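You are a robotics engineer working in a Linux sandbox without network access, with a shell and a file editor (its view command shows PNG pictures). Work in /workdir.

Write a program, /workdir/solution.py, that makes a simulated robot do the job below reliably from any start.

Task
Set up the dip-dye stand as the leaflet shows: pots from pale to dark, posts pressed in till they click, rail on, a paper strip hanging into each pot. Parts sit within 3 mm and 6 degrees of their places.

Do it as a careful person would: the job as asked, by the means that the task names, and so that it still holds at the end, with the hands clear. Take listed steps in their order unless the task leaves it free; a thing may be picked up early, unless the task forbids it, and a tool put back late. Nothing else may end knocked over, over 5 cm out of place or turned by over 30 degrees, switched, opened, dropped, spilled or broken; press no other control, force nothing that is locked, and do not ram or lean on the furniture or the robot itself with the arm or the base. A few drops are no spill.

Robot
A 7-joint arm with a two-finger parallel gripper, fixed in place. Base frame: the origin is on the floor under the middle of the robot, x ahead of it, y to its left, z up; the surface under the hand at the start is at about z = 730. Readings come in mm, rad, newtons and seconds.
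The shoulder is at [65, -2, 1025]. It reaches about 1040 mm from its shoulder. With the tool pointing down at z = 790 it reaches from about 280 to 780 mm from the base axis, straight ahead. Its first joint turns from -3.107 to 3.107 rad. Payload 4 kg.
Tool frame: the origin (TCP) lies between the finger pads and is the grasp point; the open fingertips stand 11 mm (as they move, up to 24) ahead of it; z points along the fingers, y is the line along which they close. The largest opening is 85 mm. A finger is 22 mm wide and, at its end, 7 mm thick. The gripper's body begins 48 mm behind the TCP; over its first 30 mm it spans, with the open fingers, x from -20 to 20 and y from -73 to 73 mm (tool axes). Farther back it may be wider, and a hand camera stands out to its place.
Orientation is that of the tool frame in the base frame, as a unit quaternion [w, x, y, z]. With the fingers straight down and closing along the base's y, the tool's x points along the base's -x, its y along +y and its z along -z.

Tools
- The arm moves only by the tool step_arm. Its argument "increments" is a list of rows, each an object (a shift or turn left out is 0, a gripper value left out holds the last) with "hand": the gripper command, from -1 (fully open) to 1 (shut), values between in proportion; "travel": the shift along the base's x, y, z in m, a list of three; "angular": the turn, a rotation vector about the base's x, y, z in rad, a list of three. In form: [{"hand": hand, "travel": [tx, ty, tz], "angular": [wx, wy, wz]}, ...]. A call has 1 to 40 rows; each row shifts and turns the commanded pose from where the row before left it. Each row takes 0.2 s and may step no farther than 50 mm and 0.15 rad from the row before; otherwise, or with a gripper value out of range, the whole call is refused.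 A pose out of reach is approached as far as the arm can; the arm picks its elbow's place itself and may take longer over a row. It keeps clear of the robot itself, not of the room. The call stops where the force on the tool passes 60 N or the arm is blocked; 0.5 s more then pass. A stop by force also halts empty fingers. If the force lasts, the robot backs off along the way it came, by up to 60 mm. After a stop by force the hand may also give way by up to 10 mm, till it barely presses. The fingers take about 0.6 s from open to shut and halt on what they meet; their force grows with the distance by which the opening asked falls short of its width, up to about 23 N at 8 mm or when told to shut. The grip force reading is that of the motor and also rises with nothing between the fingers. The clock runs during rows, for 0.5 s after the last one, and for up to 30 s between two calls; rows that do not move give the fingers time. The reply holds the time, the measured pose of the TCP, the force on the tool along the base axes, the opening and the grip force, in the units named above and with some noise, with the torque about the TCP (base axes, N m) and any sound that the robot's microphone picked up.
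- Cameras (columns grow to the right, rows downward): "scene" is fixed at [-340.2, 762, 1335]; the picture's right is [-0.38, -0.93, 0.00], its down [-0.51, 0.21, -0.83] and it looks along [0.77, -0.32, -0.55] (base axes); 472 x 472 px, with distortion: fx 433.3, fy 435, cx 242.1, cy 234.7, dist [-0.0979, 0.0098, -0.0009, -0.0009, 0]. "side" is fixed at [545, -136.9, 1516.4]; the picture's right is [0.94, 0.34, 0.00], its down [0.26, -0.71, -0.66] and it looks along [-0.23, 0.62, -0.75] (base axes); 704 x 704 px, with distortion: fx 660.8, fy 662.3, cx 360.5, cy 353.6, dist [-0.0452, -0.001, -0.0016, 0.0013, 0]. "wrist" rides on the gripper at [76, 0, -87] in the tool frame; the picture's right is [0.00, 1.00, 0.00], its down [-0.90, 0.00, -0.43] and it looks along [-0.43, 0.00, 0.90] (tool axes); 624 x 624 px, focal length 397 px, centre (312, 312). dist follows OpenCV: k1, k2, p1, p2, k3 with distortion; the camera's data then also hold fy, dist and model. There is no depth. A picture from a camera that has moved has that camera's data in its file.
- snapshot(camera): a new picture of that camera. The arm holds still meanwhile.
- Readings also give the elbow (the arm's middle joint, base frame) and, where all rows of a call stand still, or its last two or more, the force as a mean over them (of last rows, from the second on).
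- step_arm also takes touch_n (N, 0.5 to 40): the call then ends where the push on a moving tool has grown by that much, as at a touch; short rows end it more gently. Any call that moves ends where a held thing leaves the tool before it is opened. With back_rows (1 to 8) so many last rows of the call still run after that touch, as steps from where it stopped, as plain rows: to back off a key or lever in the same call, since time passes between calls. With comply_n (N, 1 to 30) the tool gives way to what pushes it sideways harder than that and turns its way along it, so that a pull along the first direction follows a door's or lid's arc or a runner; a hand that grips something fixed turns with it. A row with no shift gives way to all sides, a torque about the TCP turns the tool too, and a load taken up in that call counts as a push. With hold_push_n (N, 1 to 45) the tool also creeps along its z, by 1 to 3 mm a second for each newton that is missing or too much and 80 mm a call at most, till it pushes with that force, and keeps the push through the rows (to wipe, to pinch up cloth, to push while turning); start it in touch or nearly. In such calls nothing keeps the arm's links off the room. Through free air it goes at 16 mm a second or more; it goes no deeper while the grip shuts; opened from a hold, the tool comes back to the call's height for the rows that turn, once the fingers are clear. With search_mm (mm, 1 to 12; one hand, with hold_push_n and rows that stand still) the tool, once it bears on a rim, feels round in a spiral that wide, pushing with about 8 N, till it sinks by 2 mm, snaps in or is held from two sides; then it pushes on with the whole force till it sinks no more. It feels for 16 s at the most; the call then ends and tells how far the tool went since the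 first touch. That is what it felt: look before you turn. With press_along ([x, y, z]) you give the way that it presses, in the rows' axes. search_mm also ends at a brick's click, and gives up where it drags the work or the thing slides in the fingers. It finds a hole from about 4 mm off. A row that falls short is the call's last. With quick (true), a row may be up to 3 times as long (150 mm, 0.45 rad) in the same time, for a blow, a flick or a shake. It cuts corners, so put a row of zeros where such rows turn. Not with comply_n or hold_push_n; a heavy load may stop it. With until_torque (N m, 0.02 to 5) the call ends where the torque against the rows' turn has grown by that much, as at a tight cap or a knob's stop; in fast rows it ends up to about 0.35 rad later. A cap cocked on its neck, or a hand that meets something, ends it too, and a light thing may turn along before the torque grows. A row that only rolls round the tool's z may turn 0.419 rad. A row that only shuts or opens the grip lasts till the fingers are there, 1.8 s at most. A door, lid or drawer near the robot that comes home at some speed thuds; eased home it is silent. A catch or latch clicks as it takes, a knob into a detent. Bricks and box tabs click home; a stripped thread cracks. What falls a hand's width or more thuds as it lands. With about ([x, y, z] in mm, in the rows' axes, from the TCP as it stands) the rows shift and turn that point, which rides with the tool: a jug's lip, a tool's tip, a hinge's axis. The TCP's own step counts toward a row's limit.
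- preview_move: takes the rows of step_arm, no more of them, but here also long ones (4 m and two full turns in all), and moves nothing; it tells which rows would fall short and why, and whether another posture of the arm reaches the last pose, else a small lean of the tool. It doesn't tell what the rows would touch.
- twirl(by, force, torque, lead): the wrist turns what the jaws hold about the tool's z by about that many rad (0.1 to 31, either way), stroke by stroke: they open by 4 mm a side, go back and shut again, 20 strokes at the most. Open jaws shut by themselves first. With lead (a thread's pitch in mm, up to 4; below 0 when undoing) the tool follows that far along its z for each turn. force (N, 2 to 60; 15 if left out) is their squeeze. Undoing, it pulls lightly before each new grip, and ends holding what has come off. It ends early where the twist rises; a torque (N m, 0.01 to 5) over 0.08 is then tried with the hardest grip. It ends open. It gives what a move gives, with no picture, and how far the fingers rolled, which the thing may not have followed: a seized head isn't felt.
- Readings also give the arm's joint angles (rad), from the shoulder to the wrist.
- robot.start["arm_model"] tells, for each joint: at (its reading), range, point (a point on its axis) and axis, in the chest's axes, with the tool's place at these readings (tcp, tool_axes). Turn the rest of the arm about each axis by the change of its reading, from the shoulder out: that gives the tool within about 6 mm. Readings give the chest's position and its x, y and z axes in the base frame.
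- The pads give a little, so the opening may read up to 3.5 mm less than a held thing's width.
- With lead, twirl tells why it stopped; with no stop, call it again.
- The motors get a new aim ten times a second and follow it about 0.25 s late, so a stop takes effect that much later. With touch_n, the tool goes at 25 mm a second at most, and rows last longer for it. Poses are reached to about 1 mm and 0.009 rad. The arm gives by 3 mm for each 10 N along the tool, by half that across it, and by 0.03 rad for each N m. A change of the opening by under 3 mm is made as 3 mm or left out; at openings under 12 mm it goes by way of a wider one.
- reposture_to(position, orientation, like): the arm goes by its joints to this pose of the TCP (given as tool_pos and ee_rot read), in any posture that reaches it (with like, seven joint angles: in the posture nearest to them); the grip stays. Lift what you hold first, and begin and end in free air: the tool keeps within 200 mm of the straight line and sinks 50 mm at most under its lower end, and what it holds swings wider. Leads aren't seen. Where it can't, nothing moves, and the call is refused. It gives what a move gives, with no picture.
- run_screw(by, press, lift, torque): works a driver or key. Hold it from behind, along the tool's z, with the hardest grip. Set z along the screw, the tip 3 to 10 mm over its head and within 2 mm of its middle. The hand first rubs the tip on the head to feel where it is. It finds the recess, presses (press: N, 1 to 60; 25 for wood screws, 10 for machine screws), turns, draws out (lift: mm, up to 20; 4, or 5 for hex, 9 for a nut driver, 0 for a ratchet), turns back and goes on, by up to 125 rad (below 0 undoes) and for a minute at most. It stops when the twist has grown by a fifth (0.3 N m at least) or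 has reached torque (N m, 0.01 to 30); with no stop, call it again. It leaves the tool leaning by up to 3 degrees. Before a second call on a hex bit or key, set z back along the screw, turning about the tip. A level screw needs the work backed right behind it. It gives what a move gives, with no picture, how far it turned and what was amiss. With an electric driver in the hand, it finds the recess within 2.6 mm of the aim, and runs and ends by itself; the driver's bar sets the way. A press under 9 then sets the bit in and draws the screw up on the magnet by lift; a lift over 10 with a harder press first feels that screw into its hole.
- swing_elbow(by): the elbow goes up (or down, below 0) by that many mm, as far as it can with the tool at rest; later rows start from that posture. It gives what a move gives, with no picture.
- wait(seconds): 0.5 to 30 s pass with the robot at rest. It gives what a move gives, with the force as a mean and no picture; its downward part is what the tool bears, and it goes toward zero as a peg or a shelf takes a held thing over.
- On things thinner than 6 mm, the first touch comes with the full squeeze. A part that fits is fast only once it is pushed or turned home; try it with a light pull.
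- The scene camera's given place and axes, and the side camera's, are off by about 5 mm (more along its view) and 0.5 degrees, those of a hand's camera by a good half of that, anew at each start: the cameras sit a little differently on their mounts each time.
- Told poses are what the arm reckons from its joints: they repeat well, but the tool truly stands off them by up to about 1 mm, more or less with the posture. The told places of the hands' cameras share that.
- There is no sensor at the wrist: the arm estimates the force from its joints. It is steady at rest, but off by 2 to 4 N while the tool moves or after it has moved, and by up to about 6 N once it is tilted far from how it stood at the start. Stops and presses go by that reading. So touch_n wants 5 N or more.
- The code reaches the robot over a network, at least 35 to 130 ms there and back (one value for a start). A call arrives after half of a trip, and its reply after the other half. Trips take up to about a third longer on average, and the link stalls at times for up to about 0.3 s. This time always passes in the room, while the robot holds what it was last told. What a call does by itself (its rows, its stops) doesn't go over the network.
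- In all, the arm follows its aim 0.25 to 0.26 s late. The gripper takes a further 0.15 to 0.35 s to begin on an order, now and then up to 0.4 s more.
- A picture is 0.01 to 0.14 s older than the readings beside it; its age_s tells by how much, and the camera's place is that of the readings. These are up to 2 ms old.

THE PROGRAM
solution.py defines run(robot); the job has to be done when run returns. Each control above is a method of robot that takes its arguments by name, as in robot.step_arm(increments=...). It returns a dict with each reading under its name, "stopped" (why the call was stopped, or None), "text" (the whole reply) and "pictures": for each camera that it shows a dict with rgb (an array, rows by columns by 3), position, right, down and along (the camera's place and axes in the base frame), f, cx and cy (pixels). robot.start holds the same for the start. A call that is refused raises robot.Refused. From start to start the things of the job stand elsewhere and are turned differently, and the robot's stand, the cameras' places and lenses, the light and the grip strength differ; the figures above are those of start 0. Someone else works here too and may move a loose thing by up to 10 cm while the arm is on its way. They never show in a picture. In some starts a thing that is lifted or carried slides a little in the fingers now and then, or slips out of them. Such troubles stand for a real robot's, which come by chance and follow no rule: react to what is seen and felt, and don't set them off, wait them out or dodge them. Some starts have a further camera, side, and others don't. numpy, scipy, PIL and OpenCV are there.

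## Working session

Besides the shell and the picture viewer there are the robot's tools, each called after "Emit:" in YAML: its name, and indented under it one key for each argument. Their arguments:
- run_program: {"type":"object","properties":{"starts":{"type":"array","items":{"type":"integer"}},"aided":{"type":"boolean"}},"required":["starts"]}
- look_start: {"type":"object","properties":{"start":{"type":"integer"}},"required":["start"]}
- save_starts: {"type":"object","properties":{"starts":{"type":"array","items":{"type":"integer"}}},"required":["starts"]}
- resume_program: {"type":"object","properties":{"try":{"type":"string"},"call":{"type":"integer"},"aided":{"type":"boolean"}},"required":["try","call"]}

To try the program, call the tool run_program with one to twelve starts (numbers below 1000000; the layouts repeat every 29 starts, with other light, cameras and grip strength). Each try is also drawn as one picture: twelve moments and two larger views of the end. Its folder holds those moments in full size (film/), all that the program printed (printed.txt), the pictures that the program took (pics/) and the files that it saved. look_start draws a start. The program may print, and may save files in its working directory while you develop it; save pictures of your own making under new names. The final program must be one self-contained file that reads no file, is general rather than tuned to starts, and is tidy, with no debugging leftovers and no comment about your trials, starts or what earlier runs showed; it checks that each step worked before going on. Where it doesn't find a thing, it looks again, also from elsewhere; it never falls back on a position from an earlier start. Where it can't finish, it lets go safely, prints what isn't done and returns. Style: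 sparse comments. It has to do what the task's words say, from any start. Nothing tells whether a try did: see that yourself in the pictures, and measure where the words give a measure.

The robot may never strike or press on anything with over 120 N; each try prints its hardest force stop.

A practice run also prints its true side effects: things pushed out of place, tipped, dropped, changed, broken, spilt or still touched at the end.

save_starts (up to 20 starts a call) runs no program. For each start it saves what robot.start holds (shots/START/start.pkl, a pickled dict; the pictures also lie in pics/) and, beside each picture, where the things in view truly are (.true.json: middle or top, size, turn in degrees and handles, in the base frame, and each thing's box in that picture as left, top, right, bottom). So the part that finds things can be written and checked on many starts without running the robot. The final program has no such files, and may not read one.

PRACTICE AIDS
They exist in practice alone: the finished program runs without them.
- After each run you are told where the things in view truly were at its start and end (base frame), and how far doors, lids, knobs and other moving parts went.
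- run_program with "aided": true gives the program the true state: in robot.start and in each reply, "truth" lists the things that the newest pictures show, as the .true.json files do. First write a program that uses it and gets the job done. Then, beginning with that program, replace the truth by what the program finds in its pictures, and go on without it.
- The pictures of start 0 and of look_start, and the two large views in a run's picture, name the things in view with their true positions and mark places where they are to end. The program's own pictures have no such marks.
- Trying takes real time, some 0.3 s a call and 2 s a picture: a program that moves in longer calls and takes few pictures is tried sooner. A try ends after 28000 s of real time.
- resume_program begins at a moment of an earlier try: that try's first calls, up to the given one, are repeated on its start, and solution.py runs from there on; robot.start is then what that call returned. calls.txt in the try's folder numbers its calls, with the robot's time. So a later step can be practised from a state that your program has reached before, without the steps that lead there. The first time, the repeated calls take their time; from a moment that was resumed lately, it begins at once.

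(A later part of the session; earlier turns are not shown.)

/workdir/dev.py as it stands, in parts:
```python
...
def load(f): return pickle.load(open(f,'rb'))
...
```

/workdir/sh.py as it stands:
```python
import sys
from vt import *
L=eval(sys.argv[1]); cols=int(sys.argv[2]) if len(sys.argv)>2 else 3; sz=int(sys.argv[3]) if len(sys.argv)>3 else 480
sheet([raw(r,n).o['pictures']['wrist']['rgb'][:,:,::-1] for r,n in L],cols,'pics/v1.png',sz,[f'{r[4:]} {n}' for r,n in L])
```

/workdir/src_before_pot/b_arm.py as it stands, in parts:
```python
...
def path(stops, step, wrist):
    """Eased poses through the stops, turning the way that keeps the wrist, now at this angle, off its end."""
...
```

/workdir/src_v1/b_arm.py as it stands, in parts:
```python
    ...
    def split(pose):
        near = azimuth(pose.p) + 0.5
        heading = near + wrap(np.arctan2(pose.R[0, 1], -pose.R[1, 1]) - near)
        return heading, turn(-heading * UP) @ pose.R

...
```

```bash
cd /workdir && for f in runs/031_start97/pics/*scene.json runs/031_start97/pics/*side.json; do [ -f $f ] && python -c "import json,sys;d=json.load(open('$f'));print('$f',d['position'])"; done; grep "send" runs/031_start97/log.txt | sed 's/ err \[.* w / w /; s/ \+/ /g' | cut -c1-110 | head -8; echo; grep -c "leant" runs/031_start97/log.txt; grep "leant" runs/031_start97/log.txt | sed 's/ err \[.* w / w /; s/ \+/ /g' | cut -c1-150; echo;  for r in 021_start39 024_start68 023_start106; do grep "send" runs/$r/log.txt | sed 's/ err \[.* w / w /; s/ \+/ /g' | cut -c1-110 | head -6; echo; done; python - <<'E'
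import glob,json,numpy as np
for f in sorted(glob.glob('/workdir/shots/*/pics/*_scene.json'))[:30]:
    g=f.replace('scene','side'); import os
    print(f.split('/')[3],np.round(json.load(open(f))['position']).astype(int),os.path.exists(g) and np.round(json.load(open(g))['position']).astype(int),end=' | ')
E
```

```text
runs/031_start97/pics/000_scene.json [504.1, -515.8, 1647.7]
runs/031_start97/pics/001_scene.json [504.1, -515.8, 1647.7]
runs/031_start97/pics/000_side.json [485.1, -456.0, 2262.9]
 send 20 {} 85 to [ 203.3 487.7 1046.4] w 85.1 q [ 1.5 0.3 0.2 1.6 -0.1 1. 0.1] t 6.6 
 send 16 {} 85 to [188.8 465.3 906.4] w 85.1 q [ 1.7 0.6 0.3 1.6 0.3 1. -1.8] t 11.8 
 send 13 {} 85 to [197. 440.5 876.5] w 85.1 q [ 1.4 0.4 -0. 2.1 0.5 0.3 -0.8] t 15.3 
 send 13 {} 85 to [223. 442.2 906.4] w 85.1 q [ 0.3 0.7 -1. 1.8 0.3 0.7 0.8] t 18.8 
 send 10 {} 85 to [ -17. 609.4 1046.2] w 85.1 q [ 1.6 0.5 -0.1 1.3 0.1 1. -0. ] t 24.0 
 send 8 {} 63.0 to [ 91.9 716.5 842.6] w 63.2 q [ 1.5 1. -0.1 1. 0.1 0.9 -0. ] t 27.1 
 send 12 {'touch_n': 8} None to [ 90.7 717.3 782.5] w 63.2 q [ 1.5 1. -0.1 1. 0.1 0.8 -0. ] t 30.6 
 send 2 {} None to [ 90.7 717.3 802.5] w 43.6 q [ 1.5 1. -0.1 1. 0.1 0.8 -0. ] t 33.9 

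2
 send 8 {} 85 to [ -17. 609.8 1046.5] w 85.1 q [ 1.7 0.5 0. 1.3 -0. 1. -0. ] t 360.7 the forearm leant on something, up to 42 N | hardest press of bas
 send 1 {} 85 to [ -17. 609.8 1046.5] w 85.1 q [ 1.7 0.5 0. 1.3 -0. 1. 0. ] t 361.5 the forearm leant on something, up to 42 N | hardest press of base

 send 20 {} 85 to [ 200.5 460. 1046.4] w 85.3 q [ 1.3 0.2 0. 1.7 -0. 0.9 0. ] t 6.0 
 send 16 {} 85 to [192. 470.6 906.4] w 85.3 q [ 1.7 0.6 0.3 1.6 0.3 1. -1.8] t 11.7 
 send 13 {} 85 to [200.2 445.8 876.5] w 85.3 q [ 1.3 0.4 -0. 2.1 0.5 0.3 -0.8] t 15.2 
 send 13 {} 85 to [226.2 447.5 906.4] w 85.3 q [ 0.4 0.7 -1. 1.8 0.3 0.7 0.8] t 18.7 
 send 10 {} 85 to [ -16.5 609.8 1046.2] w 85.3 q [ 1.7 0.5 -0. 1.3 0. 1. -0. ] t 25.1 
 send 8 {} 63.0 to [ 91.7 718.5 843.9] w 63.2 q [ 1.5 1. 0. 1. -0. 0.9 0. ] t 28.0 

 send 20 {} 85 to [ 212. 469.3 1046.4] w 85.3 q [ 1.4 0.2 0.2 1.6 -0.1 1. 0.1] t 6.2 
 send 15 {} 85 to [194.4 468. 906.4] w 85.3 q [ 1.7 0.6 0.3 1.6 0.3 1. -1.8] t 11.3 
 send 13 {} 85 to [202.6 443.2 876.5] w 85.3 q [ 1.3 0.4 -0. 2.1 0.5 0.3 -0.8] t 14.6 
 send 13 {} 85 to [228.6 444.9 906.4] w 85.3 q [ 0.4 0.7 -1. 1.8 0.3 0.7 0.8] t 17.9 
 send 10 {} 85 to [ -17.5 609.2 1046.2] w 85.3 q [ 1.6 0.5 -0.1 1.3 0.1 1. -0. ] t 22.7 
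 send 8 {} 63.0 to [ 90.5 717.7 842.6] w 63.1 q [ 1.5 1. -0.1 1. 0.1 0.9 -0. ] t 25.4 

 send 22 {} 85 to [ 303.9 394.3 1045.3] w 85.2 q [ 1.3 0.2 0.4 1.7 -0.1 1. 0.1] t 6.2 
 send 16 {} 85 to [282. 393.5 906.4] w 85.2 q [ 1.7 0.4 0.6 1.8 0.1 0.9 -1.1] t 10.0 stops so far: 1 | stopped
 send 1 {} None to [291.1 393.2 961. ] w 85.2 q [ 1.7 0.4 0.6 1.8 0.1 0.9 -1.1] t 10.8 stops so far: 1
 send 13 {} 85 to [ 114.6 581.8 1046.2] w 85.2 q [ 1.5 0.4 0.1 1.4 -0. 0.9 0. ] t 14.0 stops so far: 1
 send 7 {} 63.0 to [155.5 655.9 839.6] w 63.2 q [ 1.5 0.8 0.2 1.3 -0.1 0.8 -0.1] t 16.6 stops so far: 1
 send 12 {'touch_n': 8} None to [155.8 656. 776.4] w 63.2 q [ 1.5 0.9 0.1 1.3 -0.1 0.6 -0.1] t 20.1 stops so f

0 [-340  762 1335] [ 545 -137 1516] | 1 [ 542 -439 1867] [-207  589 1600] | 10 [ 502 -229 1423] [-532  417 1423] | 11 [-335  608 1380] [-798  731 1988] | 12 [-319  658 1416] [ -59 1309 1653] | 13 [ 775 -132 1422] [  776 -1272  2110] | 14 [-355  643 1453] [ 388 -559 1664] | 15 [-386  844 1408] [-1020   704  1942] | 16 [ 571 -286 1427] [-733  395 1626] | 17 [-398  437 1364] [-1046   471  1741] | 18 [ 556 -185 1540] [ 733 -702 2054] | 19 [-236  975 1353] [ 249 -390 1353] | 2 [-297  772 1556] [-844  612 2141] | 20 [ 508 1069 1479] [ 532 -398 1705] | 21 [-633  353 1645] [ 622  -81 1658] | 22 [-240  622 1635] [-973  453 2022] | 23 [ 390 -227 1396] [ 506 -850 1797] | 24 [ 434 -390 1872] [ 903  190 1598] | 25 [ 769 -256 1343] [-382  365 1343] | 26 [-280  648 1902] [ 433 -169 1599] | 27 [ 598 -213 1581] [ 871 -862 1919] | 28 [-304  587 1368] [ 736  -78 1610] | 3 [ 524 -133 1496] [ 771 -652 1978] | 30 [-405  569 1400] [ 829 -146 1461] | 32 [-347  487 1584] [-1110   518  1840] | 33 [-452 1132 1528] [ 339 -132 1579] | 34 [-378  777 1464] [ 515 1135 1464] | 35 [-396  574 1421] [-824  695 2059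] | 36 [-112  836 1419] [-636  735 2087] | 37 [-375  462 1470] [-959  508 1939] | 
```

```bash
cd /workdir && grep -E "PART|PIC|stray|DROP|NEWPLACE" runs/031_start96/log.txt | sed -n 12,40p | cut -c1-150; python sh.py "[('031_start96',n) for n in (14,15,16,17,18,19)]"; python - <<'E'
import glob,cv2,numpy as np
R=[]
for d in sorted(glob.glob('/workdir/runs/0[23]*')):
    P=sorted(glob.glob(d+'/pics/*_wrist.png'))
    if len(P)>3:
        im=cv2.imread(P[3]); g=im[:330].max(2); R.append((int(np.percentile(g,97)),round(float((g>=253).mean()),3),d.split('start')[1]))
R=sorted(set(R)); print(R[:8],R[-14:],len(R),R[len(R)//2])
E
```

```text
   NEWPLACE cream dye pot [280.0, 490.0, 862.0] 20.0 0 was [231.0, 646.0, 762.0]
  PIC 11 deliver
   NEWPLACE cream dye pot [280.0, 491.0, 798.0] 20.0 0 was [280.0, 490.0, 862.0]
  PIC 12 install
   NEWPLACE cream dye pot [279.0, 491.0, 774.0] 21.0 0 was [280.0, 491.0, 798.0]
PART the yellow pot 0
  PIC 13 look_at
  PIC 14 recognise
  PIC 15 recognise
DROPPED the yellow pot [ 4. -7.] 34.448883917896744
PART the yellow pot 1
PART the yellow pot 2
  PIC 16 look_at
   NEWPLACE yellow dye pot [363.0, 407.0, 775.0] -19.0 72 was [69.0, 609.0, 762.0]
  PIC 17 look_at
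  PIC 18 look_at
  PIC 19 look_at
  PIC 20 look_at
  PIC 21 look_at
  PIC 22 look_at
  PIC 23 look_at
  PIC 24 look_at
  PIC 25 look_at
  PIC 26 look_at
  PIC 27 look_at
  PIC 28 look_at
  PIC 29 look_at
  PIC 30 look_at
  PIC 31 look_at
[(149, 0.0, '106'), (155, 0.0, '39'), (176, 0.0, '66'), (177, 0.0, '85'), (182, 0.0, '65'), (182, 0.0, '74'), (184, 0.0, '68'), (185, 0.0, '137')] [(229, 0.0, '35'), (230, 0.001, '90'), (232, 0.0, '138'), (234, 0.0, '107'), (237, 0.0, '72'), (237, 0.001, '53'), (239, 0.001, '136'), (240, 0.003, '131'), (243, 0.004, '70'), (245, 0.01, '142'), (252, 0.028, '130'), (254, 0.049, '87'), (255, 0.052, '87'), (255, 0.057, '48')] 112 (211, 0.0, '45')
```

View /workdir/pics/v1.png

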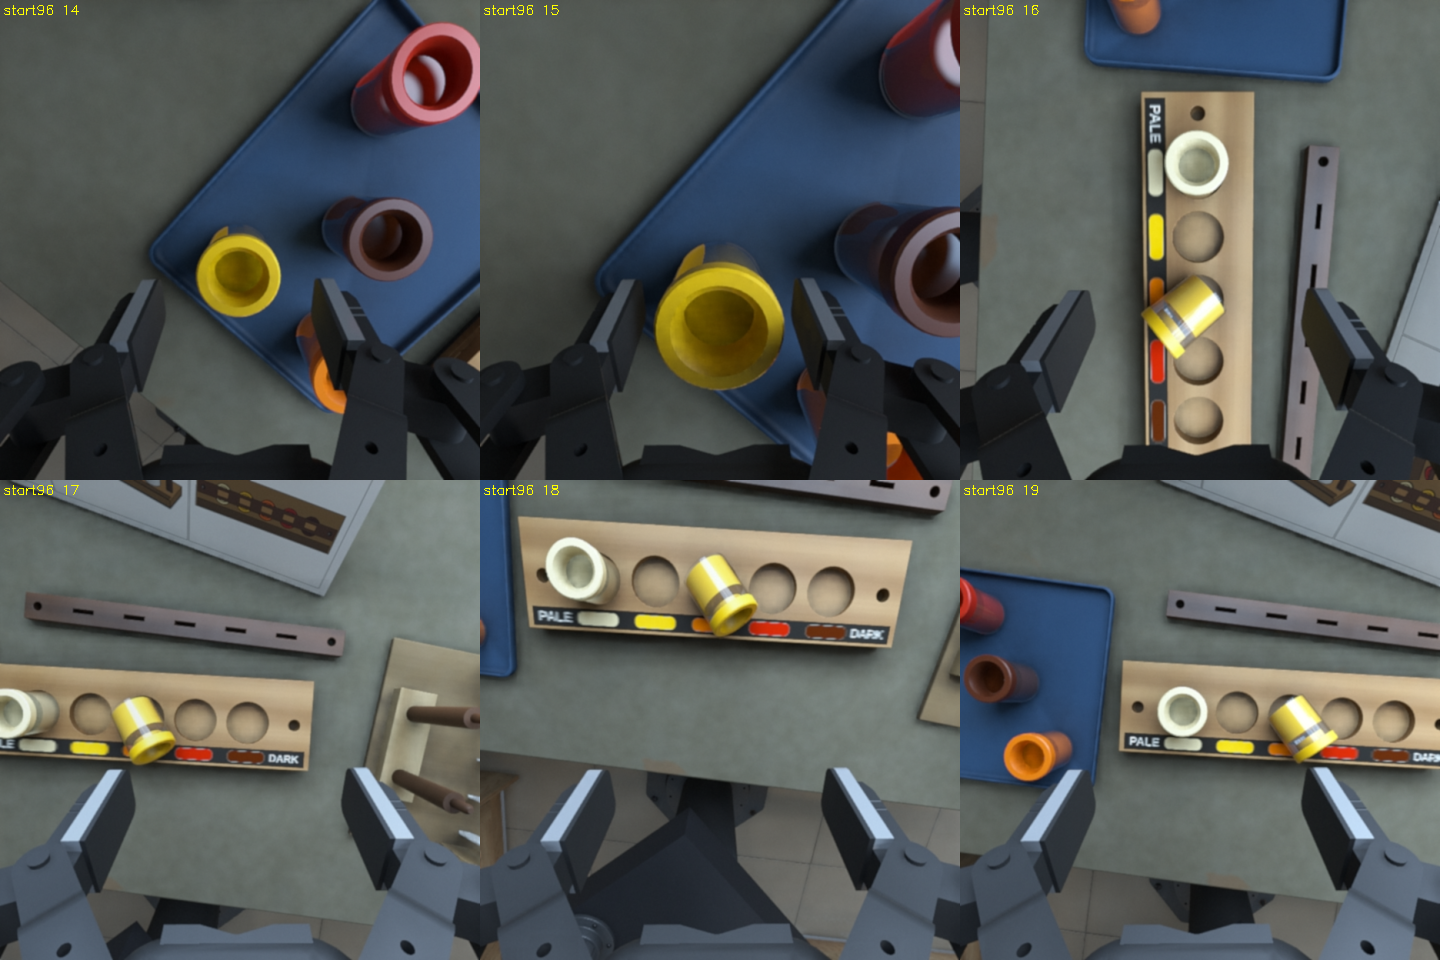

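```bash
cd /workdir && wc -l src/*.py && cat src/a_head.py src/b_arm.py
```

```text
  105 src/a_head.py
  136 src/b_arm.py
  211 src/c_shapes.py
  236 src/d_vision.py
   33 src/dbg.py
  224 src/e_parts.py
  449 src/f_job.py
   22 src/g_dbg.py
   27 src/h_dbg.py
   89 src/mech.py
 1532 total
"""Sets up the dip-dye stand: pots, posts, rail and strips, in the leaflet's order. Units are mm, rad and N."""
import contextlib
import copy
import functools
import itertools

import cv2
import numpy as np
from scipy import fft
from scipy.optimize import linear_sum_assignment
from scipy.spatial.transform import Rotation

UP = np.array([0.0, 0.0, 1.0])
TABLE = 730.0
BASE_TOP = TABLE + 26
PITCH = 56.0
POST_X = 162.0
CAMERA_AT = np.array([76.0, 0.0, -87.0])
CAMERA_AXIS = np.array([-0.43, 0.0, 0.903])
SHOULDER = np.array([60.0, 0.0, 1025.0])
HAND_LENGTH, ARM_LENGTH = 310.0, 712.0


class Trouble(Exception):
    """A step did not work."""


class Missing(Trouble):
    """A thing is nowhere to be seen."""


def turn(vector):
    return Rotation.from_rotvec(vector).as_matrix()


def turn_of(matrix):
    return Rotation.from_matrix(matrix).as_rotvec()


def wrap(angle, period=2 * np.pi):
    return (angle + period / 2) % period - period / 2


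def azimuth(point):
    return np.arctan2(point[1] - SHOULDER[1], point[0] - SHOULDER[0])


def attitude(heading, lean):
    """Tool axes with the camera towards heading and the fingers leaning that way."""
    c, s = np.cos(lean), np.sin(lean)
    return turn(heading * UP) @ np.array([[c, 0, s], [0, -1, 0], [s, 0, -c]])


class Pose:
    """A frame. One that was fitted to pictures also tells what share of its edges was in view and what share agreed."""
    seen = support = 0.0
    colour = way = None

    def __init__(self, p, R=None):
        self.p = np.array(p, float)
        self.R = np.eye(3) if R is None else R

    @staticmethod
    def level(x, y, z, yaw=0.0):
        return Pose([x, y, z], turn(yaw * UP))

    def __call__(self, points):
        return np.asarray(points, float) @ self.R.T + self.p

    def __matmul__(self, other):
        return Pose(self(other.p), self.R @ other.R)

    def inverse(self):
        return Pose(-self.p @ self.R, self.R.T)

    def shifted(self, by):
        return Pose(self.p + by, self.R)

    def nudged(self, step):
        """Shifted by step[:3] and turned by step[3:], both in its own axes."""
        return Pose(self(step[:3]), self.R @ turn(step[3:6]))

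    def lifted(self, by):
        return self.shifted(by * UP)

    def turned(self, by):
        return Pose(self.p, self.R @ turn(by * UP))

    def unrolled(self):
        return Pose(self.p, turn(self.yaw * UP) @ turn([0, -np.arcsin(self.R[2, 0]), 0]))

    def settled(self):
        """Without a tilt that is too small to be real."""
        return Pose.level(*self.p, self.yaw) if self.tilt < 0.04 else self

    def apart(self, other):
        return np.linalg.norm((self.p - other.p)[:2])

    @property
    def yaw(self):
        return np.arctan2(self.R[1, 0], self.R[0, 0])

    @property
    def tilt(self):
        return np.arccos(np.clip(self.R[2, 2], -1, 1))


# ---- The arm

def hand_for(opening):
    return float(np.clip(1 - opening / 42.5, -1, 1))


def strain(tool, margin=12):
    """How much nearer to the robot (below 0: farther from it) this pose of the tool would have to lie."""
    wrist = tool.p - HAND_LENGTH * tool.R[:, 2] - SHOULDER
    out = np.hypot(wrist[0], wrist[1])
    nearest = np.interp(wrist[2], [-200, 100, 300, 420], [210, 260, 360, 380])
    return out - np.clip(out, nearest + margin, np.sqrt(ARM_LENGTH ** 2 - wrist[2] ** 2) - margin)


def effort(tool, lift=0.0):
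    """0 if the arm reaches this pose in comfort and can lift from it, else more."""
    twist = abs(wrap(heading_of(tool) - azimuth(tool.p)))
    return max(abs(strain(tool)), abs(strain(tool.lifted(lift)))) + 10 * max(twist - 2.4, 0)


def within_reach(tool):
    way = turn(azimuth(tool.p - HAND_LENGTH * tool.R[:, 2]) * UP)[:, 0]
    return tool.shifted(-max(strain(tool, 0), 0) * way)


def heading_of(tool):
    return np.arctan2(tool.R[0, 1], -tool.R[1, 1])


def path(stops, step, wrist):
    """Eased poses through the stops, turning the way that keeps the wrist, now at this angle, off its end."""
    poses = []
    for start, goal in zip(stops, stops[1:]):
        wrist -= wrap(azimuth(goal.p) - azimuth(start.p))
        spins = wrap(heading_of(goal) - heading_of(start)) + 2 * np.pi * np.arange(-1, 2)
        spin = spins[np.argmin(np.abs(wrist + spins) + 0.05 * np.abs(spins))]
        wrist += spin
        rest = turn_of(turn(-spin * UP) @ goal.R @ start.R.T)
        angle = abs(spin) + np.linalg.norm(rest)
        count = int(np.ceil(1.3 * max(np.linalg.norm(goal.p - start.p) / step, angle / (step * 0.003)))) or 1
        t = np.arange(1, count + 1) / count
        poses += [Pose(start.p + s * (goal.p - start.p), turn(s * spin * UP) @ turn(s * rest) @ start.R)
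                  for s in t - 0.3 * np.sin(2 * np.pi * t) / (2 * np.pi)]
    return poses


class Arm:
    def __init__(self, robot):
        self.robot = robot
        self.heard, self.blocked = '', False
        self.read(robot.start)
        self.aim = self.tool

    def read(self, reply):
        w, x, y, z = reply['ee_rot']
        self.tool = Pose(reply['tool_pos'], Rotation.from_quat([x, y, z, w]).as_matrix())
        self.width, self.joints = reply['width'], reply['joint angles']
        self.heard += ' '.join(line for line in reply['text'].splitlines() if line.startswith('heard'))
        return reply

    def send(self, poses, opening=None, **options):
        """Runs one call and tells whether it ran to its end."""
        rows, last = [], self.aim
        for pose in poses:
            rows.append({'travel': ((pose.p - last.p) / 1000).tolist(), 'angular': turn_of(pose.R @ last.R.T).tolist()})
            if opening is not None:
                rows[-1]['hand'] = hand_for(opening)
            last = pose
        reply = self.read(self.robot.step_arm(increments=rows, **options))
        self.blocked |= 'blocked' in str(reply['stopped'])
        astray = np.linalg.norm(self.tool.p - last.p) > 2.5 or np.linalg.norm(turn_of(self.tool.R @ last.R.T)) > 0.012
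        self.aim = self.tool if reply['stopped'] or (astray and 'touch_n' not in options) else last
        log('  send', len(rows), options, opening, 'to', last.p.round(1), 'err', (self.tool.p - last.p).round(1), np.degrees(turn_of(self.tool.R @ last.R.T)).round(2), 'F', reply['ft_force'], 'w', self.width, 'q', np.round(reply['joint angles'], 1), 't', reply['clock'], extra(reply))  #DBG
        return not reply['stopped']

    def move(self, *goals, step=48.0, opening=None, **options):
        poses = path([self.aim, *goals], step, self.joints[6])
        return all(self.send(poses[i:i + 40], opening, **options) for i in range(0, len(poses), 40))

    def go(self, *goals, **options):
        for way in (goals, goals[-1:]):
            if not self.move(*way, **options):
                raise Trouble('the arm was stopped on its way')
            if np.linalg.norm(self.tool.p - goals[-1].p) < 3:
                return
        if np.linalg.norm(self.tool.p - goals[-1].p) > 10:
            raise Trouble('the arm fell short')

    def travel(self, goal, level, **options):
        """Up to level, across, and down to goal."""
        ends = [end.lifted(level - end.p[2]) for end in (self.aim, goal) if end.p[2] < level - 2]
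        self.go(*[within_reach(pose) for pose in ends + [goal]], **options)

    def approach(self, goal, step, spare=0.0):
        """Goes to goal by feel; a touch in the last spare millimetres is accepted."""
        if not self.move(goal, step=step, touch_n=8):
            if np.linalg.norm(self.tool.p - goal.p) > spare:
                raise Trouble('something is in the way')
            self.move(self.aim.lifted(2))

    def straighten(self):
        """Returns to an easy posture when the arm was blocked, is wound up or has its elbow to one side."""
        if self.blocked or self.joints[1] < 0 or abs(self.joints[2]) > 1.6 or abs(self.joints[4]) > 2.2:
            way = azimuth(self.aim.p)
            rest = Pose(SHOULDER + turn(way * UP) @ [430, 0, 50], attitude(way, 0))
            self.move(within_reach(self.aim.lifted(max(rest.p[2] - self.aim.p[2], 0))))
            x, y, z, w = Rotation.from_matrix(rest.R).as_quat().tolist()
            joints = [float(way), 0.35, 0, 1.4, 0, 1.4, 0]
            with contextlib.suppress(self.robot.Refused):
                self.read(self.robot.reposture_to(position=rest.p.tolist(), orientation=[w, x, y, z], like=joints))
                self.aim, self.blocked = self.tool, False
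            log('  reposture', self.tool.p, np.round(self.joints, 1))  #DBG
        elif abs(self.joints[2]) > 0.7:
            self.read(self.robot.swing_elbow(by=200))
            log('  swing', (self.tool.p - self.aim.p).round(1), np.round(self.joints, 1))  #DBG

    def sink(self, depth, force, gently=10.0):
        """Lowers the tool, the first stretch in short rows, and tells whether it touched something."""
        depths = [*np.arange(1.6, min(gently, depth), 1.6), *np.arange(gently + 2, depth, 4.0), depth]
        return not self.send([self.aim.lifted(-d) for d in depths], touch_n=force)

    def grope(self):
        """Feels round for the hole on whose rim the held part bears."""
        self.send([self.aim] * 3, hold_push_n=10, search_mm=2.5, press_along=[0, 0, -1])

    def steer(self, goal, point):
        """One step that brings a point of the tool to its height at goal, and most of the way over to it."""
        miss = (goal(point) - self.tool(point)) * [0.7, 0.7, 1]
        R = turn(0.6 * turn_of(goal.R @ self.tool.R.T)) @ self.aim.R
        self.send([Pose(self.aim(point) + miss - R @ point, R)])

    def fingers(self, opening):
        self.read(self.robot.step_arm(increments=[{'hand': hand_for(opening)}]))
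        log('  fingers', opening, 'w', self.width, self.tool.p)  #DBG
```

```bash
cd /workdir && cat src/c_shapes.py src/d_vision.py
```

```text
# ---- Shapes
# An edge is a row of: point, tangent, the way out of its face, and +1 or -1 if that face is the brighter or darker.

def edge_rows(points, tangents, outs, shade):
    points = np.asarray(points, float)
    columns = [np.broadcast_to(c, points.shape) for c in (points, tangents, outs)]
    return np.column_stack(columns + [np.full(len(points), shade)])


def line(a, b, out, step, shade=0):
    a, b = np.array(a, float), np.array(b, float)
    length = np.linalg.norm(b - a)
    count = max(2, round(length / step))
    return edge_rows(a + np.outer((np.arange(count) + 0.5) / count, b - a), (b - a) / length, out, shade)


def circle(x, y, z, radius, count, shade=0, hole=False):
    a = np.arange(count) * 2 * np.pi / count
    radial = np.column_stack([np.cos(a), np.sin(a), 0 * a])
    return edge_rows([x, y, z] + radius * radial, np.cross(UP, radial), -radial if hole else radial, shade)


def rectangle(x, y, z, length, width, step, shade=0, hole=False, corner=1.0, end_step=None):
    a, b, way = length / 2, width / 2, -1 if hole else 1
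    sides = []
    for s in (-1, 1):
        side, end = y + s * b, x + s * a
        sides += [line([x - a + corner, side, z], [x + a - corner, side, z], [0, s * way, 0], step, shade),
                  line([end, y - b + corner, z], [end, y + b - corner, z], [s * way, 0, 0], end_step or step, shade)]
    return np.vstack(sides)


def block(x, y, z):
    return np.array([[a, b, c] for a in x for b in y for c in z], float)


def cylinder(radius, low, high):
    return np.vstack([circle(0, 0, z, radius, 16)[:, :3] for z in (low, high)])


# Origins: the middle of the top of base, rail, pot and clip; a post's shoulder; the foot of holder and tray.
SEATS = PITCH * np.arange(-2, 3)
SWATCH_Y = -36.7
BASE_EDGES = np.vstack(
    [rectangle(0, 0, 0, 360, 96, 6, 1, end_step=3), rectangle(0, SWATCH_Y, 0, 350.4, 17.8, 8, -1, end_step=3)]
    + [circle(x, 0, 0, 22.9, 28, 1, hole=True) for x in SEATS]
    + [circle(x, 0, 0, 6.4, 16, 1, hole=True) for x in (-POST_X, POST_X)]
    + [circle(x + s * 13.7, SWATCH_Y, 0, 6.3, 12, 1)[[0, 1, 11] if s > 0 else [5, 6, 7]]
       for x in SEATS[:4] for s in (-1, 1)])
RAIL_EDGES = np.vstack(
    [rectangle(0, 0, 0, 352, 28, 5, end_step=3)]
    + [rectangle(x, 0, 0, 23, 5, 3, hole=True, end_step=1) for x in SEATS]
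    + [circle(x, 0, 0, 4.8, 12, hole=True) for x in (-POST_X, POST_X)])
POT_EDGES = np.vstack([circle(0, 0, -1.3, 22.9, 48), circle(0, 0, 0, 16.9, 48, hole=True)])
HOLDER_EDGES = np.vstack(
    [rectangle(0, 0, 6, 160, 230, 7), rectangle(-48, 0, 24, 40, 120, 4), rectangle(45, 0, 100, 44, 220, 4)])
TRAY_EDGES = rectangle(0, 0, 12, 187, 227, 5, corner=10)
CLIP_EDGES = rectangle(0, 0, -0.5, 12.2, 27.0, 1, corner=2.0, end_step=1.5)

POT_HEIGHT, SEAT_DEPTH = 56.0, 10.0
POST_BODY, PEG, PIN = 86.0, 12.0, 18.0
RAIL_HEIGHT, CLIP_HEIGHT, STRIP_LENGTH = 12.0, 20.0, 108.0
TRAY_FLOOR, RAIL_TOP = 4.0, BASE_TOP + POST_BODY + RAIL_HEIGHT
# What the hand keeps clear of, each by the middle of its top and its half sides: base, leaflet, table, holder.
BASE_BLOCKS = [((0, 0, 0), (180, 48)), ((0, 400, 240), (260, 150)), ((0, 0, -34), (2000, 2000))]
HOLDER_BLOCKS = [((0, 0, 6), (80, 115)), ((-48, 0, 24), (20, 60)), ((45, 0, 100), (22, 110))]
STORED_STRIPS_BLOCK = (45, 0, 120), (14, 90)
POT_SOLID = cylinder(24, -POT_HEIGHT, 0)
POST_SOLID = np.vstack([cylinder(10, -POST_BODY, 0), cylinder(5, 0, PIN)])
RAIL_SOLID = block((-177, 177), (-15, 15), (-RAIL_HEIGHT, 0))
CLIP_SOLID = block((-8, 8), (-15.5, 15.5), (-CLIP_HEIGHT, 0))
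BLADE_SOLID = block((-2, 2), (-11, 11), (-STRIP_LENGTH, -CLIP_HEIGHT))


def mirrored(z, corners, step, shade=0):
    """A shape that is the same on both sides of the x axis, from the corners (x, y) of one side in rising x."""
    edges = []
    for (x0, y0), (x1, y1) in zip(corners, corners[1:]):
        out = np.array([y0 - y1, x1 - x0, 0]) / np.hypot(x1 - x0, y1 - y0)
        edges += [line([x0, s * y0, z], [x1, s * y1, z], out * [1, s, 1], step, shade) for s in (-1, 1)]
    return np.vstack(edges)


# A lying part keeps its origin, with x towards its foot.
FOOT_FIRST = Pose([0, 0, 0], turn([0, -np.pi / 2, 0]))
FLAT_STRIP_EDGES = np.vstack([mirrored(4, [(0, 0), (0, 12), (1.5, 13.5), (19, 13.5)], 2),
                              mirrored(1, [(23, 10.5), (102, 10.5), (108.3, 5.5), (108.3, 0)], 3, 1),
                              mirrored(6, [(19.6, 8), (19.6, 0)], 2, -1)])
EDGEWISE_STRIP_EDGES = np.vstack([rectangle(10, 0, 13, 20, 12, 1.5), mirrored(10, [(24, 1.5), (98, 1.5)], 3, 1)])


def ended(edges, half, low, high):
    """These edges, with crosswise ones that speak against sides which run on beyond low and high."""
    xs = np.r_[np.arange(low - 4, low - 44, -3.5), np.arange(high + 4, high + 44, 3.5)]
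    return np.vstack([edges, edge_rows(block(xs, (-half, half), (0,)), [0, 1, 0], [1, 0, 0], 0)])


def flanks(eye, radius, low, high, step):
    """The two lines that bound an upright cylinder as seen from eye."""
    far = np.hypot(eye[0], eye[1])
    if far < radius + 5:
        return np.zeros((0, 10))
    front = np.array([eye[0], eye[1], 0]) / far
    outs = [front * radius / far + s * np.cross(UP, front) * np.sqrt(1 - (radius / far) ** 2) for s in (-1, 1)]
    return np.vstack([line(radius * out + low * UP, radius * out + high * UP, out, step) for out in outs])


def near_arc(eye, radius, z, count):
    rim = circle(0, 0, z, radius, count)
    return rim[rim[:, 6:9] @ eye > radius + 5]


def post_edges(eye):
    shoulder = circle(0, 0, 0, 9, 28)
    shoulder = shoulder[shoulder[:, 6:9] @ eye > -0.6 * np.hypot(eye[0], eye[1])]
    return np.vstack([shoulder, circle(0, 0, PIN, 2.2, 12), near_arc(eye, 9, 0.7 - POST_BODY, 56),
                      flanks(eye, 9, -POST_BODY, -30, 4), flanks(eye, 4, 2, PIN - 5, 3)])


def lying_edges(sides, ends, rings, eye):
    """A round part on its side, from the flanks, the ends and the rings that it has when upright."""
    eye = FOOT_FIRST.inverse()(eye)
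    edges = [flanks(eye, *side) for side in sides] + [near_arc(eye, *ring) for ring in rings]
    for radius, z, way, count in ends:
        rim = circle(0, 0, z, radius, count)
        rim = rim[(rim[:, 6:9] @ eye > 0) != (way * (eye[2] - z) > 0)]
        rim[:, 6:9] += way * UP
        edges.append(rim)
    edges = np.vstack(edges)
    return np.column_stack([FOOT_FIRST(edges[:, i:i + 3]) for i in (0, 3, 6)] + [edges[:, 9]])


def lying_post_edges(eye):
    foot = -POST_BODY - PEG
    sides = (9, 1 - POST_BODY, -1, 3.5), (4, 2, PIN - 5, 2), (6, foot + 2, -POST_BODY - 3, 2)
    ends = (2.2, PIN, 1, 16), (8.8, 0, 1, 16), (8.8, -POST_BODY, -1, 16), (5.3, foot, -1, 16)
    return lying_edges(sides, ends, (), eye)


def lying_pot_edges(eye):
    """The outlines of its collar and of the dye."""
    sides, ends = ((22.8, -8, -1.5, 2), (20.1, -52, -23, 2.5)), ((22.2, 0, 1, 40), (20, -52.9, -1, 40))
    return lying_edges(sides, ends, ((22.8, -9.1, 32), (20.1, -21.9, 32)), eye)


def held_pot_edges(eye):
    """A pot's rim, with what shows of the dye's edge inside it."""
    dye = circle(0, 0, -15.6, 13.8, 48, hole=True)
    at_rim = dye[:, :2] + (eye[:2] - dye[:, :2]) * 15.6 / (eye[2] + 15.6)
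    return np.vstack([POT_EDGES, dye[np.linalg.norm(at_rim, axis=1) < 14.5]])


def clip_edges(eye):
    """A clip's top, with the foot of the side that faces the eye."""
    side = np.sign(eye[0])
    foot = line([side * 5.7, -11, -CLIP_HEIGHT], [side * 5.7, 11, -CLIP_HEIGHT], [side, 0, 0], 3)
    return np.vstack([CLIP_EDGES, foot]) if abs(eye[0]) > 25 else CLIP_EDGES


def held_strip_edges(eye):
    """The clip's rear edge and what shows of the paper under it."""
    shown = max(-CLIP_HEIGHT - 6.5 * (eye[2] + CLIP_HEIGHT) / max(eye[0] - 6.5, 1) - 5, -90)
    tip = -STRIP_LENGTH
    return np.vstack([line([-6, -11, -0.7], [-6, 11, -0.7], [-1, 0, 0], 2),
                      line([5.6, -7, -CLIP_HEIGHT], [5.6, 7, -CLIP_HEIGHT], [0, 0, -1], 2, -1),
                      line([1, -4, tip], [1, 4, tip], [0, 0, -1], 0.7)]
                     + [line([0.5, s * 10.05, tip + 10], [0.5, s * 10.05, shown], [0, s, 0], 4) for s in (-1, 1)]
                     + [line([0.7, s * 5.8, tip + 0.8], [0.7, s * 9.2, tip + 4.2], [0, s, -1], 0.8) for s in (-1, 1)])


def fingertip(opening):
    """How far the fingertips stand ahead of the TCP."""
    return np.sqrt(57 ** 2 - (opening / 2 - 5) ** 2) - 32.5


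def finger_solids(opening):
    tip, half = fingertip(opening), opening / 2
    solids = []
    for s in (-1, 1):
        solids.append(block((-12, 12), (s * half, s * (half + 9)), (tip - 38, tip + 1)))
        solids.append(block((-14, 14), (s * (half + 1), s * (half + 18)), (tip - 45, tip - 15)))
        solids.append(np.vstack([block((-19, 19), (s * (half + 2), s * (half + 45)), (tip - 44,)),
                                 block((-19, 19), (s * 8, s * 73), (-60,))]))
    return solids + [block((-30, 19), (-45, 45), (-60, -54))]


def hand_points(opening):
    """Points all through the fingers, the gripper, its camera and the wrist."""
    def filled(*spans):
        return block(*[np.linspace(low, high, int(np.ceil((high - low) / 9)) + 1) for low, high in spans])

    tip, half = fingertip(opening), opening / 2
    side = np.vstack([filled((-11, 11), (half, half + 7), (tip - 38, tip)),
                      filled((-13, 13), (half, half + 16), (tip - 45, tip - 20)),
                      filled((-19, 19), (half, half + 42), (-48, tip - 46))])
    body, camera = filled((-20, 20), (-66, 66), (-78, -48)), filled((50, 100), (-24, 24), (-125, -75))
    wrist = [circle(0, 0, z, 38 if z > -150 else 48, 24)[:, :3] for z in range(-80, -320, -10)]
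    return np.vstack([side, side * [1, -1, 1], body, camera, *wrist])


def clearance(points, obstacles):
    """How far the points keep from obstacles, each a rounded block: pose of its top, half sides and radius."""
    room = np.inf
    for top, half, radius in obstacles:
        local = top.inverse()(points)
        beyond = np.abs(local[:, :2]) - half
        aside = np.linalg.norm(np.maximum(beyond, 0), axis=1) + np.minimum(beyond.max(1), 0) - radius
        room = min(room, np.maximum(aside, local[:, 2]).min())
    return room


# ---- Seeing

class Views:
    """Pictures of one scene, searched and fitted together."""

    def __init__(self, pictures):
        self.pictures = pictures

    def search(self, edges, centre, radius, yaws=(0.0,), cell=2.0, count=1):
        """The level poses within radius of centre at which the picture best shows these edges."""
        size = int(np.linalg.norm(edges[:, :2], axis=1).max() / cell) + 2
        n = fft.next_fast_len(2 * (int(radius / cell) + size) + 1)
        offsets = (np.arange(n) - n // 2) * cell
        xs, ys = centre[0] + offsets, centre[1] + offsets
        layers = np.round(edges[:, 2] / 4) * 4
        fields = {z: fft.fft2(np.mean([picture.edge_field(xs, ys, centre[2] + edges[layers == z, 2].mean())
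                                       for picture in self.pictures], axis=0)) for z in set(layers)}
        best, best_yaw = np.zeros((n, n)), np.zeros((n, n))
        for yaw in yaws:
            spin, total = turn(yaw * UP), 0
            for z, field in fields.items():
                part = edges[layers == z]
                cells = np.round(part[:, :3] @ spin.T / cell).astype(int) % n
                outs = part[:, 6:9] @ spin.T
                stamp = np.zeros((n, n), np.complex64)
                np.add.at(stamp, (cells[:, 1], cells[:, 0]), (outs[:, 0] + 1j * outs[:, 1]) ** 2)
                total = total + field * fft.fft2(stamp).conj()
            score = fft.ifft2(total).real / len(edges)
            best_yaw[score > best] = yaw
            best = np.maximum(best, score)
        best[np.hypot(offsets[None], offsets[:, None]) > radius] = 0
        found = []
        for _ in range(count):
            i, j = np.unravel_index(best.argmax(), best.shape)
            if best[i, j] < 0.1:
                break
            found.append((best[i, j], Pose.level(xs[j], ys[i], centre[2], best_yaw[i, j])))
            best[np.hypot(xs[None] - xs[j], ys[:, None] - ys[i]) < 20] = 0
        return found

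    def fit(self, shape, pose, spread, reaches=(6, 4, 2.5, 2)):
        """Refines pose against the edges; spread is how far each of its own six axes may be off."""
        step, stiffness = np.zeros(6), np.diag(1 / np.square(spread))
        for reach in reaches:
            now = pose.nudged(step)
            edges = [shape(now.inverse()(picture.camera.p)) if callable(shape) else shape for picture in self.pictures]
            measured = [picture.measure(own, now, reach) for picture, own in zip(self.pictures, edges)]
            points, misfit, slope = map(np.concatenate, zip(*measured))
            ok = np.isfinite(misfit)
            rows = levers(points[ok], slope[ok], now)
            change = robust_solve(rows, misfit[ok], reach, stiffness, step)
            step = step + change
        result = pose.nudged(step)
        close = np.abs(misfit[ok] - rows @ change) < np.hypot(0.8, 0.35 * np.linalg.norm(slope[ok], axis=1))
        result.seen = len(misfit) / sum(map(len, edges))
        result.support = close.sum() / max(len(misfit), 12)
        return result

    def best(self, edges, poses):
        points = np.array([pose(edges[:, :3]) for pose in poses])
        tangents = np.array([edges[:, 3:6] @ pose.R.T for pose in poses])
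        return poses[np.argmax(sum(picture.agreement(points, tangents) for picture in self.pictures))]

    def strays(self, thing, centre):
        """Poses of the thing in space: what looks like it in one picture, at the depth and slope that suit all."""
        middle = np.array([thing.middle, 0, 0])
        edges = thing.outline - np.r_[middle, np.zeros(7)]
        for picture in self.pictures:
            eye = picture.camera.p
            flats = [flat for _, flat in picture.search(edges, centre, 170, thing.yaws, count=6)]
            for flat in flats + [flat.turned(np.pi) for flat in flats if thing.middle]:
                ray = flat.p - eye
                side = np.cross(ray, flat.R[:, 0])
                slopes = [turn(slope * side / np.linalg.norm(side)) @ flat.R for slope in thing.slopes]
                middles = [flat.p + ray * dz / ray[2] for dz in range(-24, 40, 4)]
                pose = self.best(edges, [Pose(p, R) for p in middles for R in slopes])
                if thing.middle:
                    pose = self.best(edges, [pose.turned(flip).shifted(shift * pose.R[:, 0])
                                             for flip in (0, np.pi) for shift in range(-24, 25, 2)])
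                yield self.fit(thing.edges, (pose @ Pose(-middle)).unrolled(), thing.freedom, (6, 6, 4, 2.5, 2, 2))

    def locate(self, edges, centre, radius):
        """The pose of a large thing on the table near centre, or None."""
        for _, guess in self.search(edges, [*centre[:2], TABLE], radius, np.radians(np.arange(0, 360, 3)), 3.0, 3):
            pose = self.fit(edges, guess, spread(4, 0.5, 0.05, 2))
            log('   locate', round(_, 2), fmt(pose))  #DBG
            if pose.support > 0.55:
                return pose
        return None


class Picture(Views):
    def __init__(self, data, mount=(0,) * 6, hidden=()):
        axes = np.column_stack([data['right'], data['down'], data['along']])
        self.told = Pose(data['position'], Rotation.from_matrix(axes).as_matrix())
        self.camera = self.told.nudged(np.array(mount, float))
        self.focal = np.array([data['f'], data.get('fy', data['f'])])
        self.centre = np.array([data['cx'], data['cy']]) - 0.5
        self.lens = data.get('dist', np.zeros(5))
        self.rgb = cv2.GaussianBlur(np.asarray(data['rgb'], np.float32), (0, 0), 0.7)
        self.clear = np.zeros(self.rgb.shape[:2], np.uint8)
        self.clear[4:-4, 4:-4] = 1
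        self.clear = self.without(hidden).clear

    @property
    def pictures(self):
        return [self]

    def without(self, solids):
        """A copy in which what lies behind these convex solids is masked."""
        other = copy.copy(self)
        other.clear = self.clear.copy()
        vars(other).pop('field', None)
        for solid in solids:
            cv2.fillConvexPoly(other.clear, cv2.convexHull(self.project(solid).round().astype(np.int32)), 0)
        return other

    def project(self, points):
        local = self.camera.inverse()(points)
        flat = np.clip(local[..., :2] / np.maximum(local[..., 2:], 1.0), -4, 4)
        if np.any(self.lens):
            k1, k2, p1, p2, k3 = self.lens
            x, y = flat[..., 0], flat[..., 1]
            r2 = np.minimum(x * x + y * y, 1.0)
            gain = 1 + r2 * (k1 + r2 * (k2 + r2 * k3))
            flat = np.stack([x * gain + 2 * p1 * x * y + p2 * (r2 + 2 * x * x),
                             y * gain + p1 * (r2 + 2 * y * y) + 2 * p2 * x * y], -1)
        return flat * self.focal + self.centre

    def sample(self, pixels):
        """Colours at a 2D array of pixels, and which of them are in plain view."""
        pixels = pixels.astype(np.float32)
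        return (cv2.remap(self.rgb, pixels, None, cv2.INTER_LINEAR, borderMode=cv2.BORDER_REPLICATE),
                cv2.remap(self.clear, pixels, None, cv2.INTER_NEAREST) > 0)

    def colour(self, points):
        rgb, seen = self.sample(self.project(points)[None])
        return np.median(rgb[seen], axis=0) + 1 if seen.mean() > 0.3 else None

    def shows(self, points):
        return self.sample(self.project(points)[None])[1].mean()

    def edge_field(self, xs, ys, z):
        """The edges as they would lie on a level plane."""
        fine = [np.repeat(v, 2) + np.tile([-0.25, 0.25], len(v)) * (v[1] - v[0]) for v in (xs, ys)]
        grid = np.stack(np.broadcast_arrays(fine[0][None], fine[1][:, None], z), -1)
        rgb, seen = self.sample(self.project(grid))
        return edge_directions(rgb, seen, 1.0, (len(xs), len(ys)))

    def field(self):
        directions = edge_directions(self.rgb, self.clear, 1.5, self.clear.shape[::-1])
        return np.dstack([directions.real, directions.imag])

    def agreement(self, points, tangents):
        """For each row of points, how well the picture's edges run along the tangents there."""
        pixels = self.project(points)
        along = (self.project(points + tangents) - pixels) @ [1, 1j]
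        found = cv2.remap(self.field, pixels.astype(np.float32), None, cv2.INTER_LINEAR) @ [1, 1j]
        return -(found * np.exp(-2j * np.angle(along))).real.mean(1)

    def measure(self, edges, pose, reach):
        """For each edge in view: its point, its misfit in pixels (nan if unseen) and that misfit's slope in space."""
        points = pose(edges[:, :3])
        pixels = self.project(points)
        normal = (self.project(points + 0.1 * edges[:, 3:6] @ pose.R.T) - pixels)[:, ::-1] * [1, -1]
        normal /= np.linalg.norm(normal, axis=1, keepdims=True) + 1e-12
        outward = self.project(points + 0.1 * edges[:, 6:9] @ pose.R.T) - pixels
        normal *= np.where((normal * outward).sum(1) < 0, -1, 1)[:, None]
        ticks = np.arange(-reach - 1.5, reach + 1.6, 0.5)
        rgb, seen = self.sample(pixels[:, None] + ticks[:, None] * normal[:, None])
        middle = len(ticks) // 2
        keep = seen[:, middle - 3:middle + 4].all(1)
        change = (rgb[:, 3:] - rgb[:, :-3]) / (np.sqrt(rgb[:, 3:] + rgb[:, :-3] + 20) / 16)
        strength = np.linalg.norm(change, axis=2) * (edges[:, 9:] * change.sum(2) <= 0) * seen[:, 3:] * seen[:, :-3]
        left, peak, right = strength[:, :-2], strength[:, 1:-1], strength[:, 2:]
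        at = ticks[1:-4] + 0.75
        worth = ((peak > left) & (peak >= right) & (peak > 7)) * np.sqrt(peak) * np.exp(-0.5 * (at / reach) ** 2)
        pick = np.arange(len(edges)), worth.argmax(1)
        bend = np.minimum(left[pick] - 2 * peak[pick] + right[pick], -1e-6)
        misfit = np.where(worth[pick] > 0, at[pick[1]] + 0.25 * (left[pick] - right[pick]) / bend, np.nan)
        local = self.camera.inverse()(points)
        slope = np.column_stack([normal, -(normal * local[:, :2]).sum(1) / local[:, 2]]) * self.focal[0] / local[:, 2:]
        return points[keep], misfit[keep], slope[keep] @ self.camera.R.T


def edge_directions(rgb, seen, blur, size):
    """A picture's edges as complex numbers of twice their direction."""
    tone = np.log(rgb + 25)
    gx, gy = cv2.Sobel(tone, -1, 1, 0), cv2.Sobel(tone, -1, 0, 1)
    tensor = np.dstack([(gx * gx - gy * gy).sum(2), 2 * (gx * gy).sum(2), (gx * gx + gy * gy).sum(2)])
    tensor *= cv2.erode(seen.astype(np.uint8), np.ones((3, 3)))[..., None]
    tensor = cv2.resize(cv2.GaussianBlur(tensor, (0, 0), blur), size, interpolation=cv2.INTER_AREA)
    return (tensor[..., 0] + 1j * tensor[..., 1]) / (tensor[..., 2] + 0.12)


def levers(points, slope, pose):
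    local, slope = pose.inverse()(points), slope @ pose.R
    return np.hstack([slope, np.cross(local, slope)])


def robust_solve(rows, misfit, reach, stiffness, so_far):
    change = np.zeros(len(so_far))
    for scale in np.array([0.8, 0.5, 0.35, 0.25, 0.25, 0.25]) * reach:
        weighted = rows.T / (1 + ((misfit - rows @ change) / scale) ** 2) ** 2 / (1 + scale ** 2)
        change = np.linalg.solve(weighted @ rows + stiffness, weighted @ misfit - stiffness @ so_far)
    return change


def spread(shift, height, tilt, yaw):
    return np.array([shift, shift, height, *np.radians([tilt, tilt, yaw])])


def calibrate(pictures, base):
    """The hand camera's error of mounting, the base's pose and the worst view's support, from views of the base."""
    sigma = np.r_[4, 4, 8, [0.01] * 3, spread(20, 0.3, 0.02, 5), [0.25] * 3 * len(pictures)]
    stiffness, state = np.diag(10 / sigma ** 2), np.zeros(len(sigma))
    for reach in (12, 8, 5, 3, 2, 2):
        rows, misfits, support = [], [], []
        for i, picture in enumerate(pictures):
            own = slice(12 + 3 * i, 15 + 3 * i)
            picture.camera = picture.told.nudged(state[:6])
            pose = base.nudged(state[6:12]).shifted(state[own])
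            points, misfit, slope = picture.measure(BASE_EDGES, pose, reach)
            support.append((np.abs(misfit) < 1).sum() / max(len(misfit), 50))
            ok = np.isfinite(misfit)
            part = np.zeros((ok.sum(), len(state)))
            part[:, :6] = -levers(points[ok], slope[ok], picture.camera)
            part[:, 6:12] = levers(points[ok], slope[ok], pose)
            part[:, own] = slope[ok]
            rows.append(part)
            misfits.append(misfit[ok])
        state += robust_solve(np.vstack(rows), np.concatenate(misfits), reach, stiffness, state)
    return state[:6], base.nudged(state[6:12]), min(support)
```

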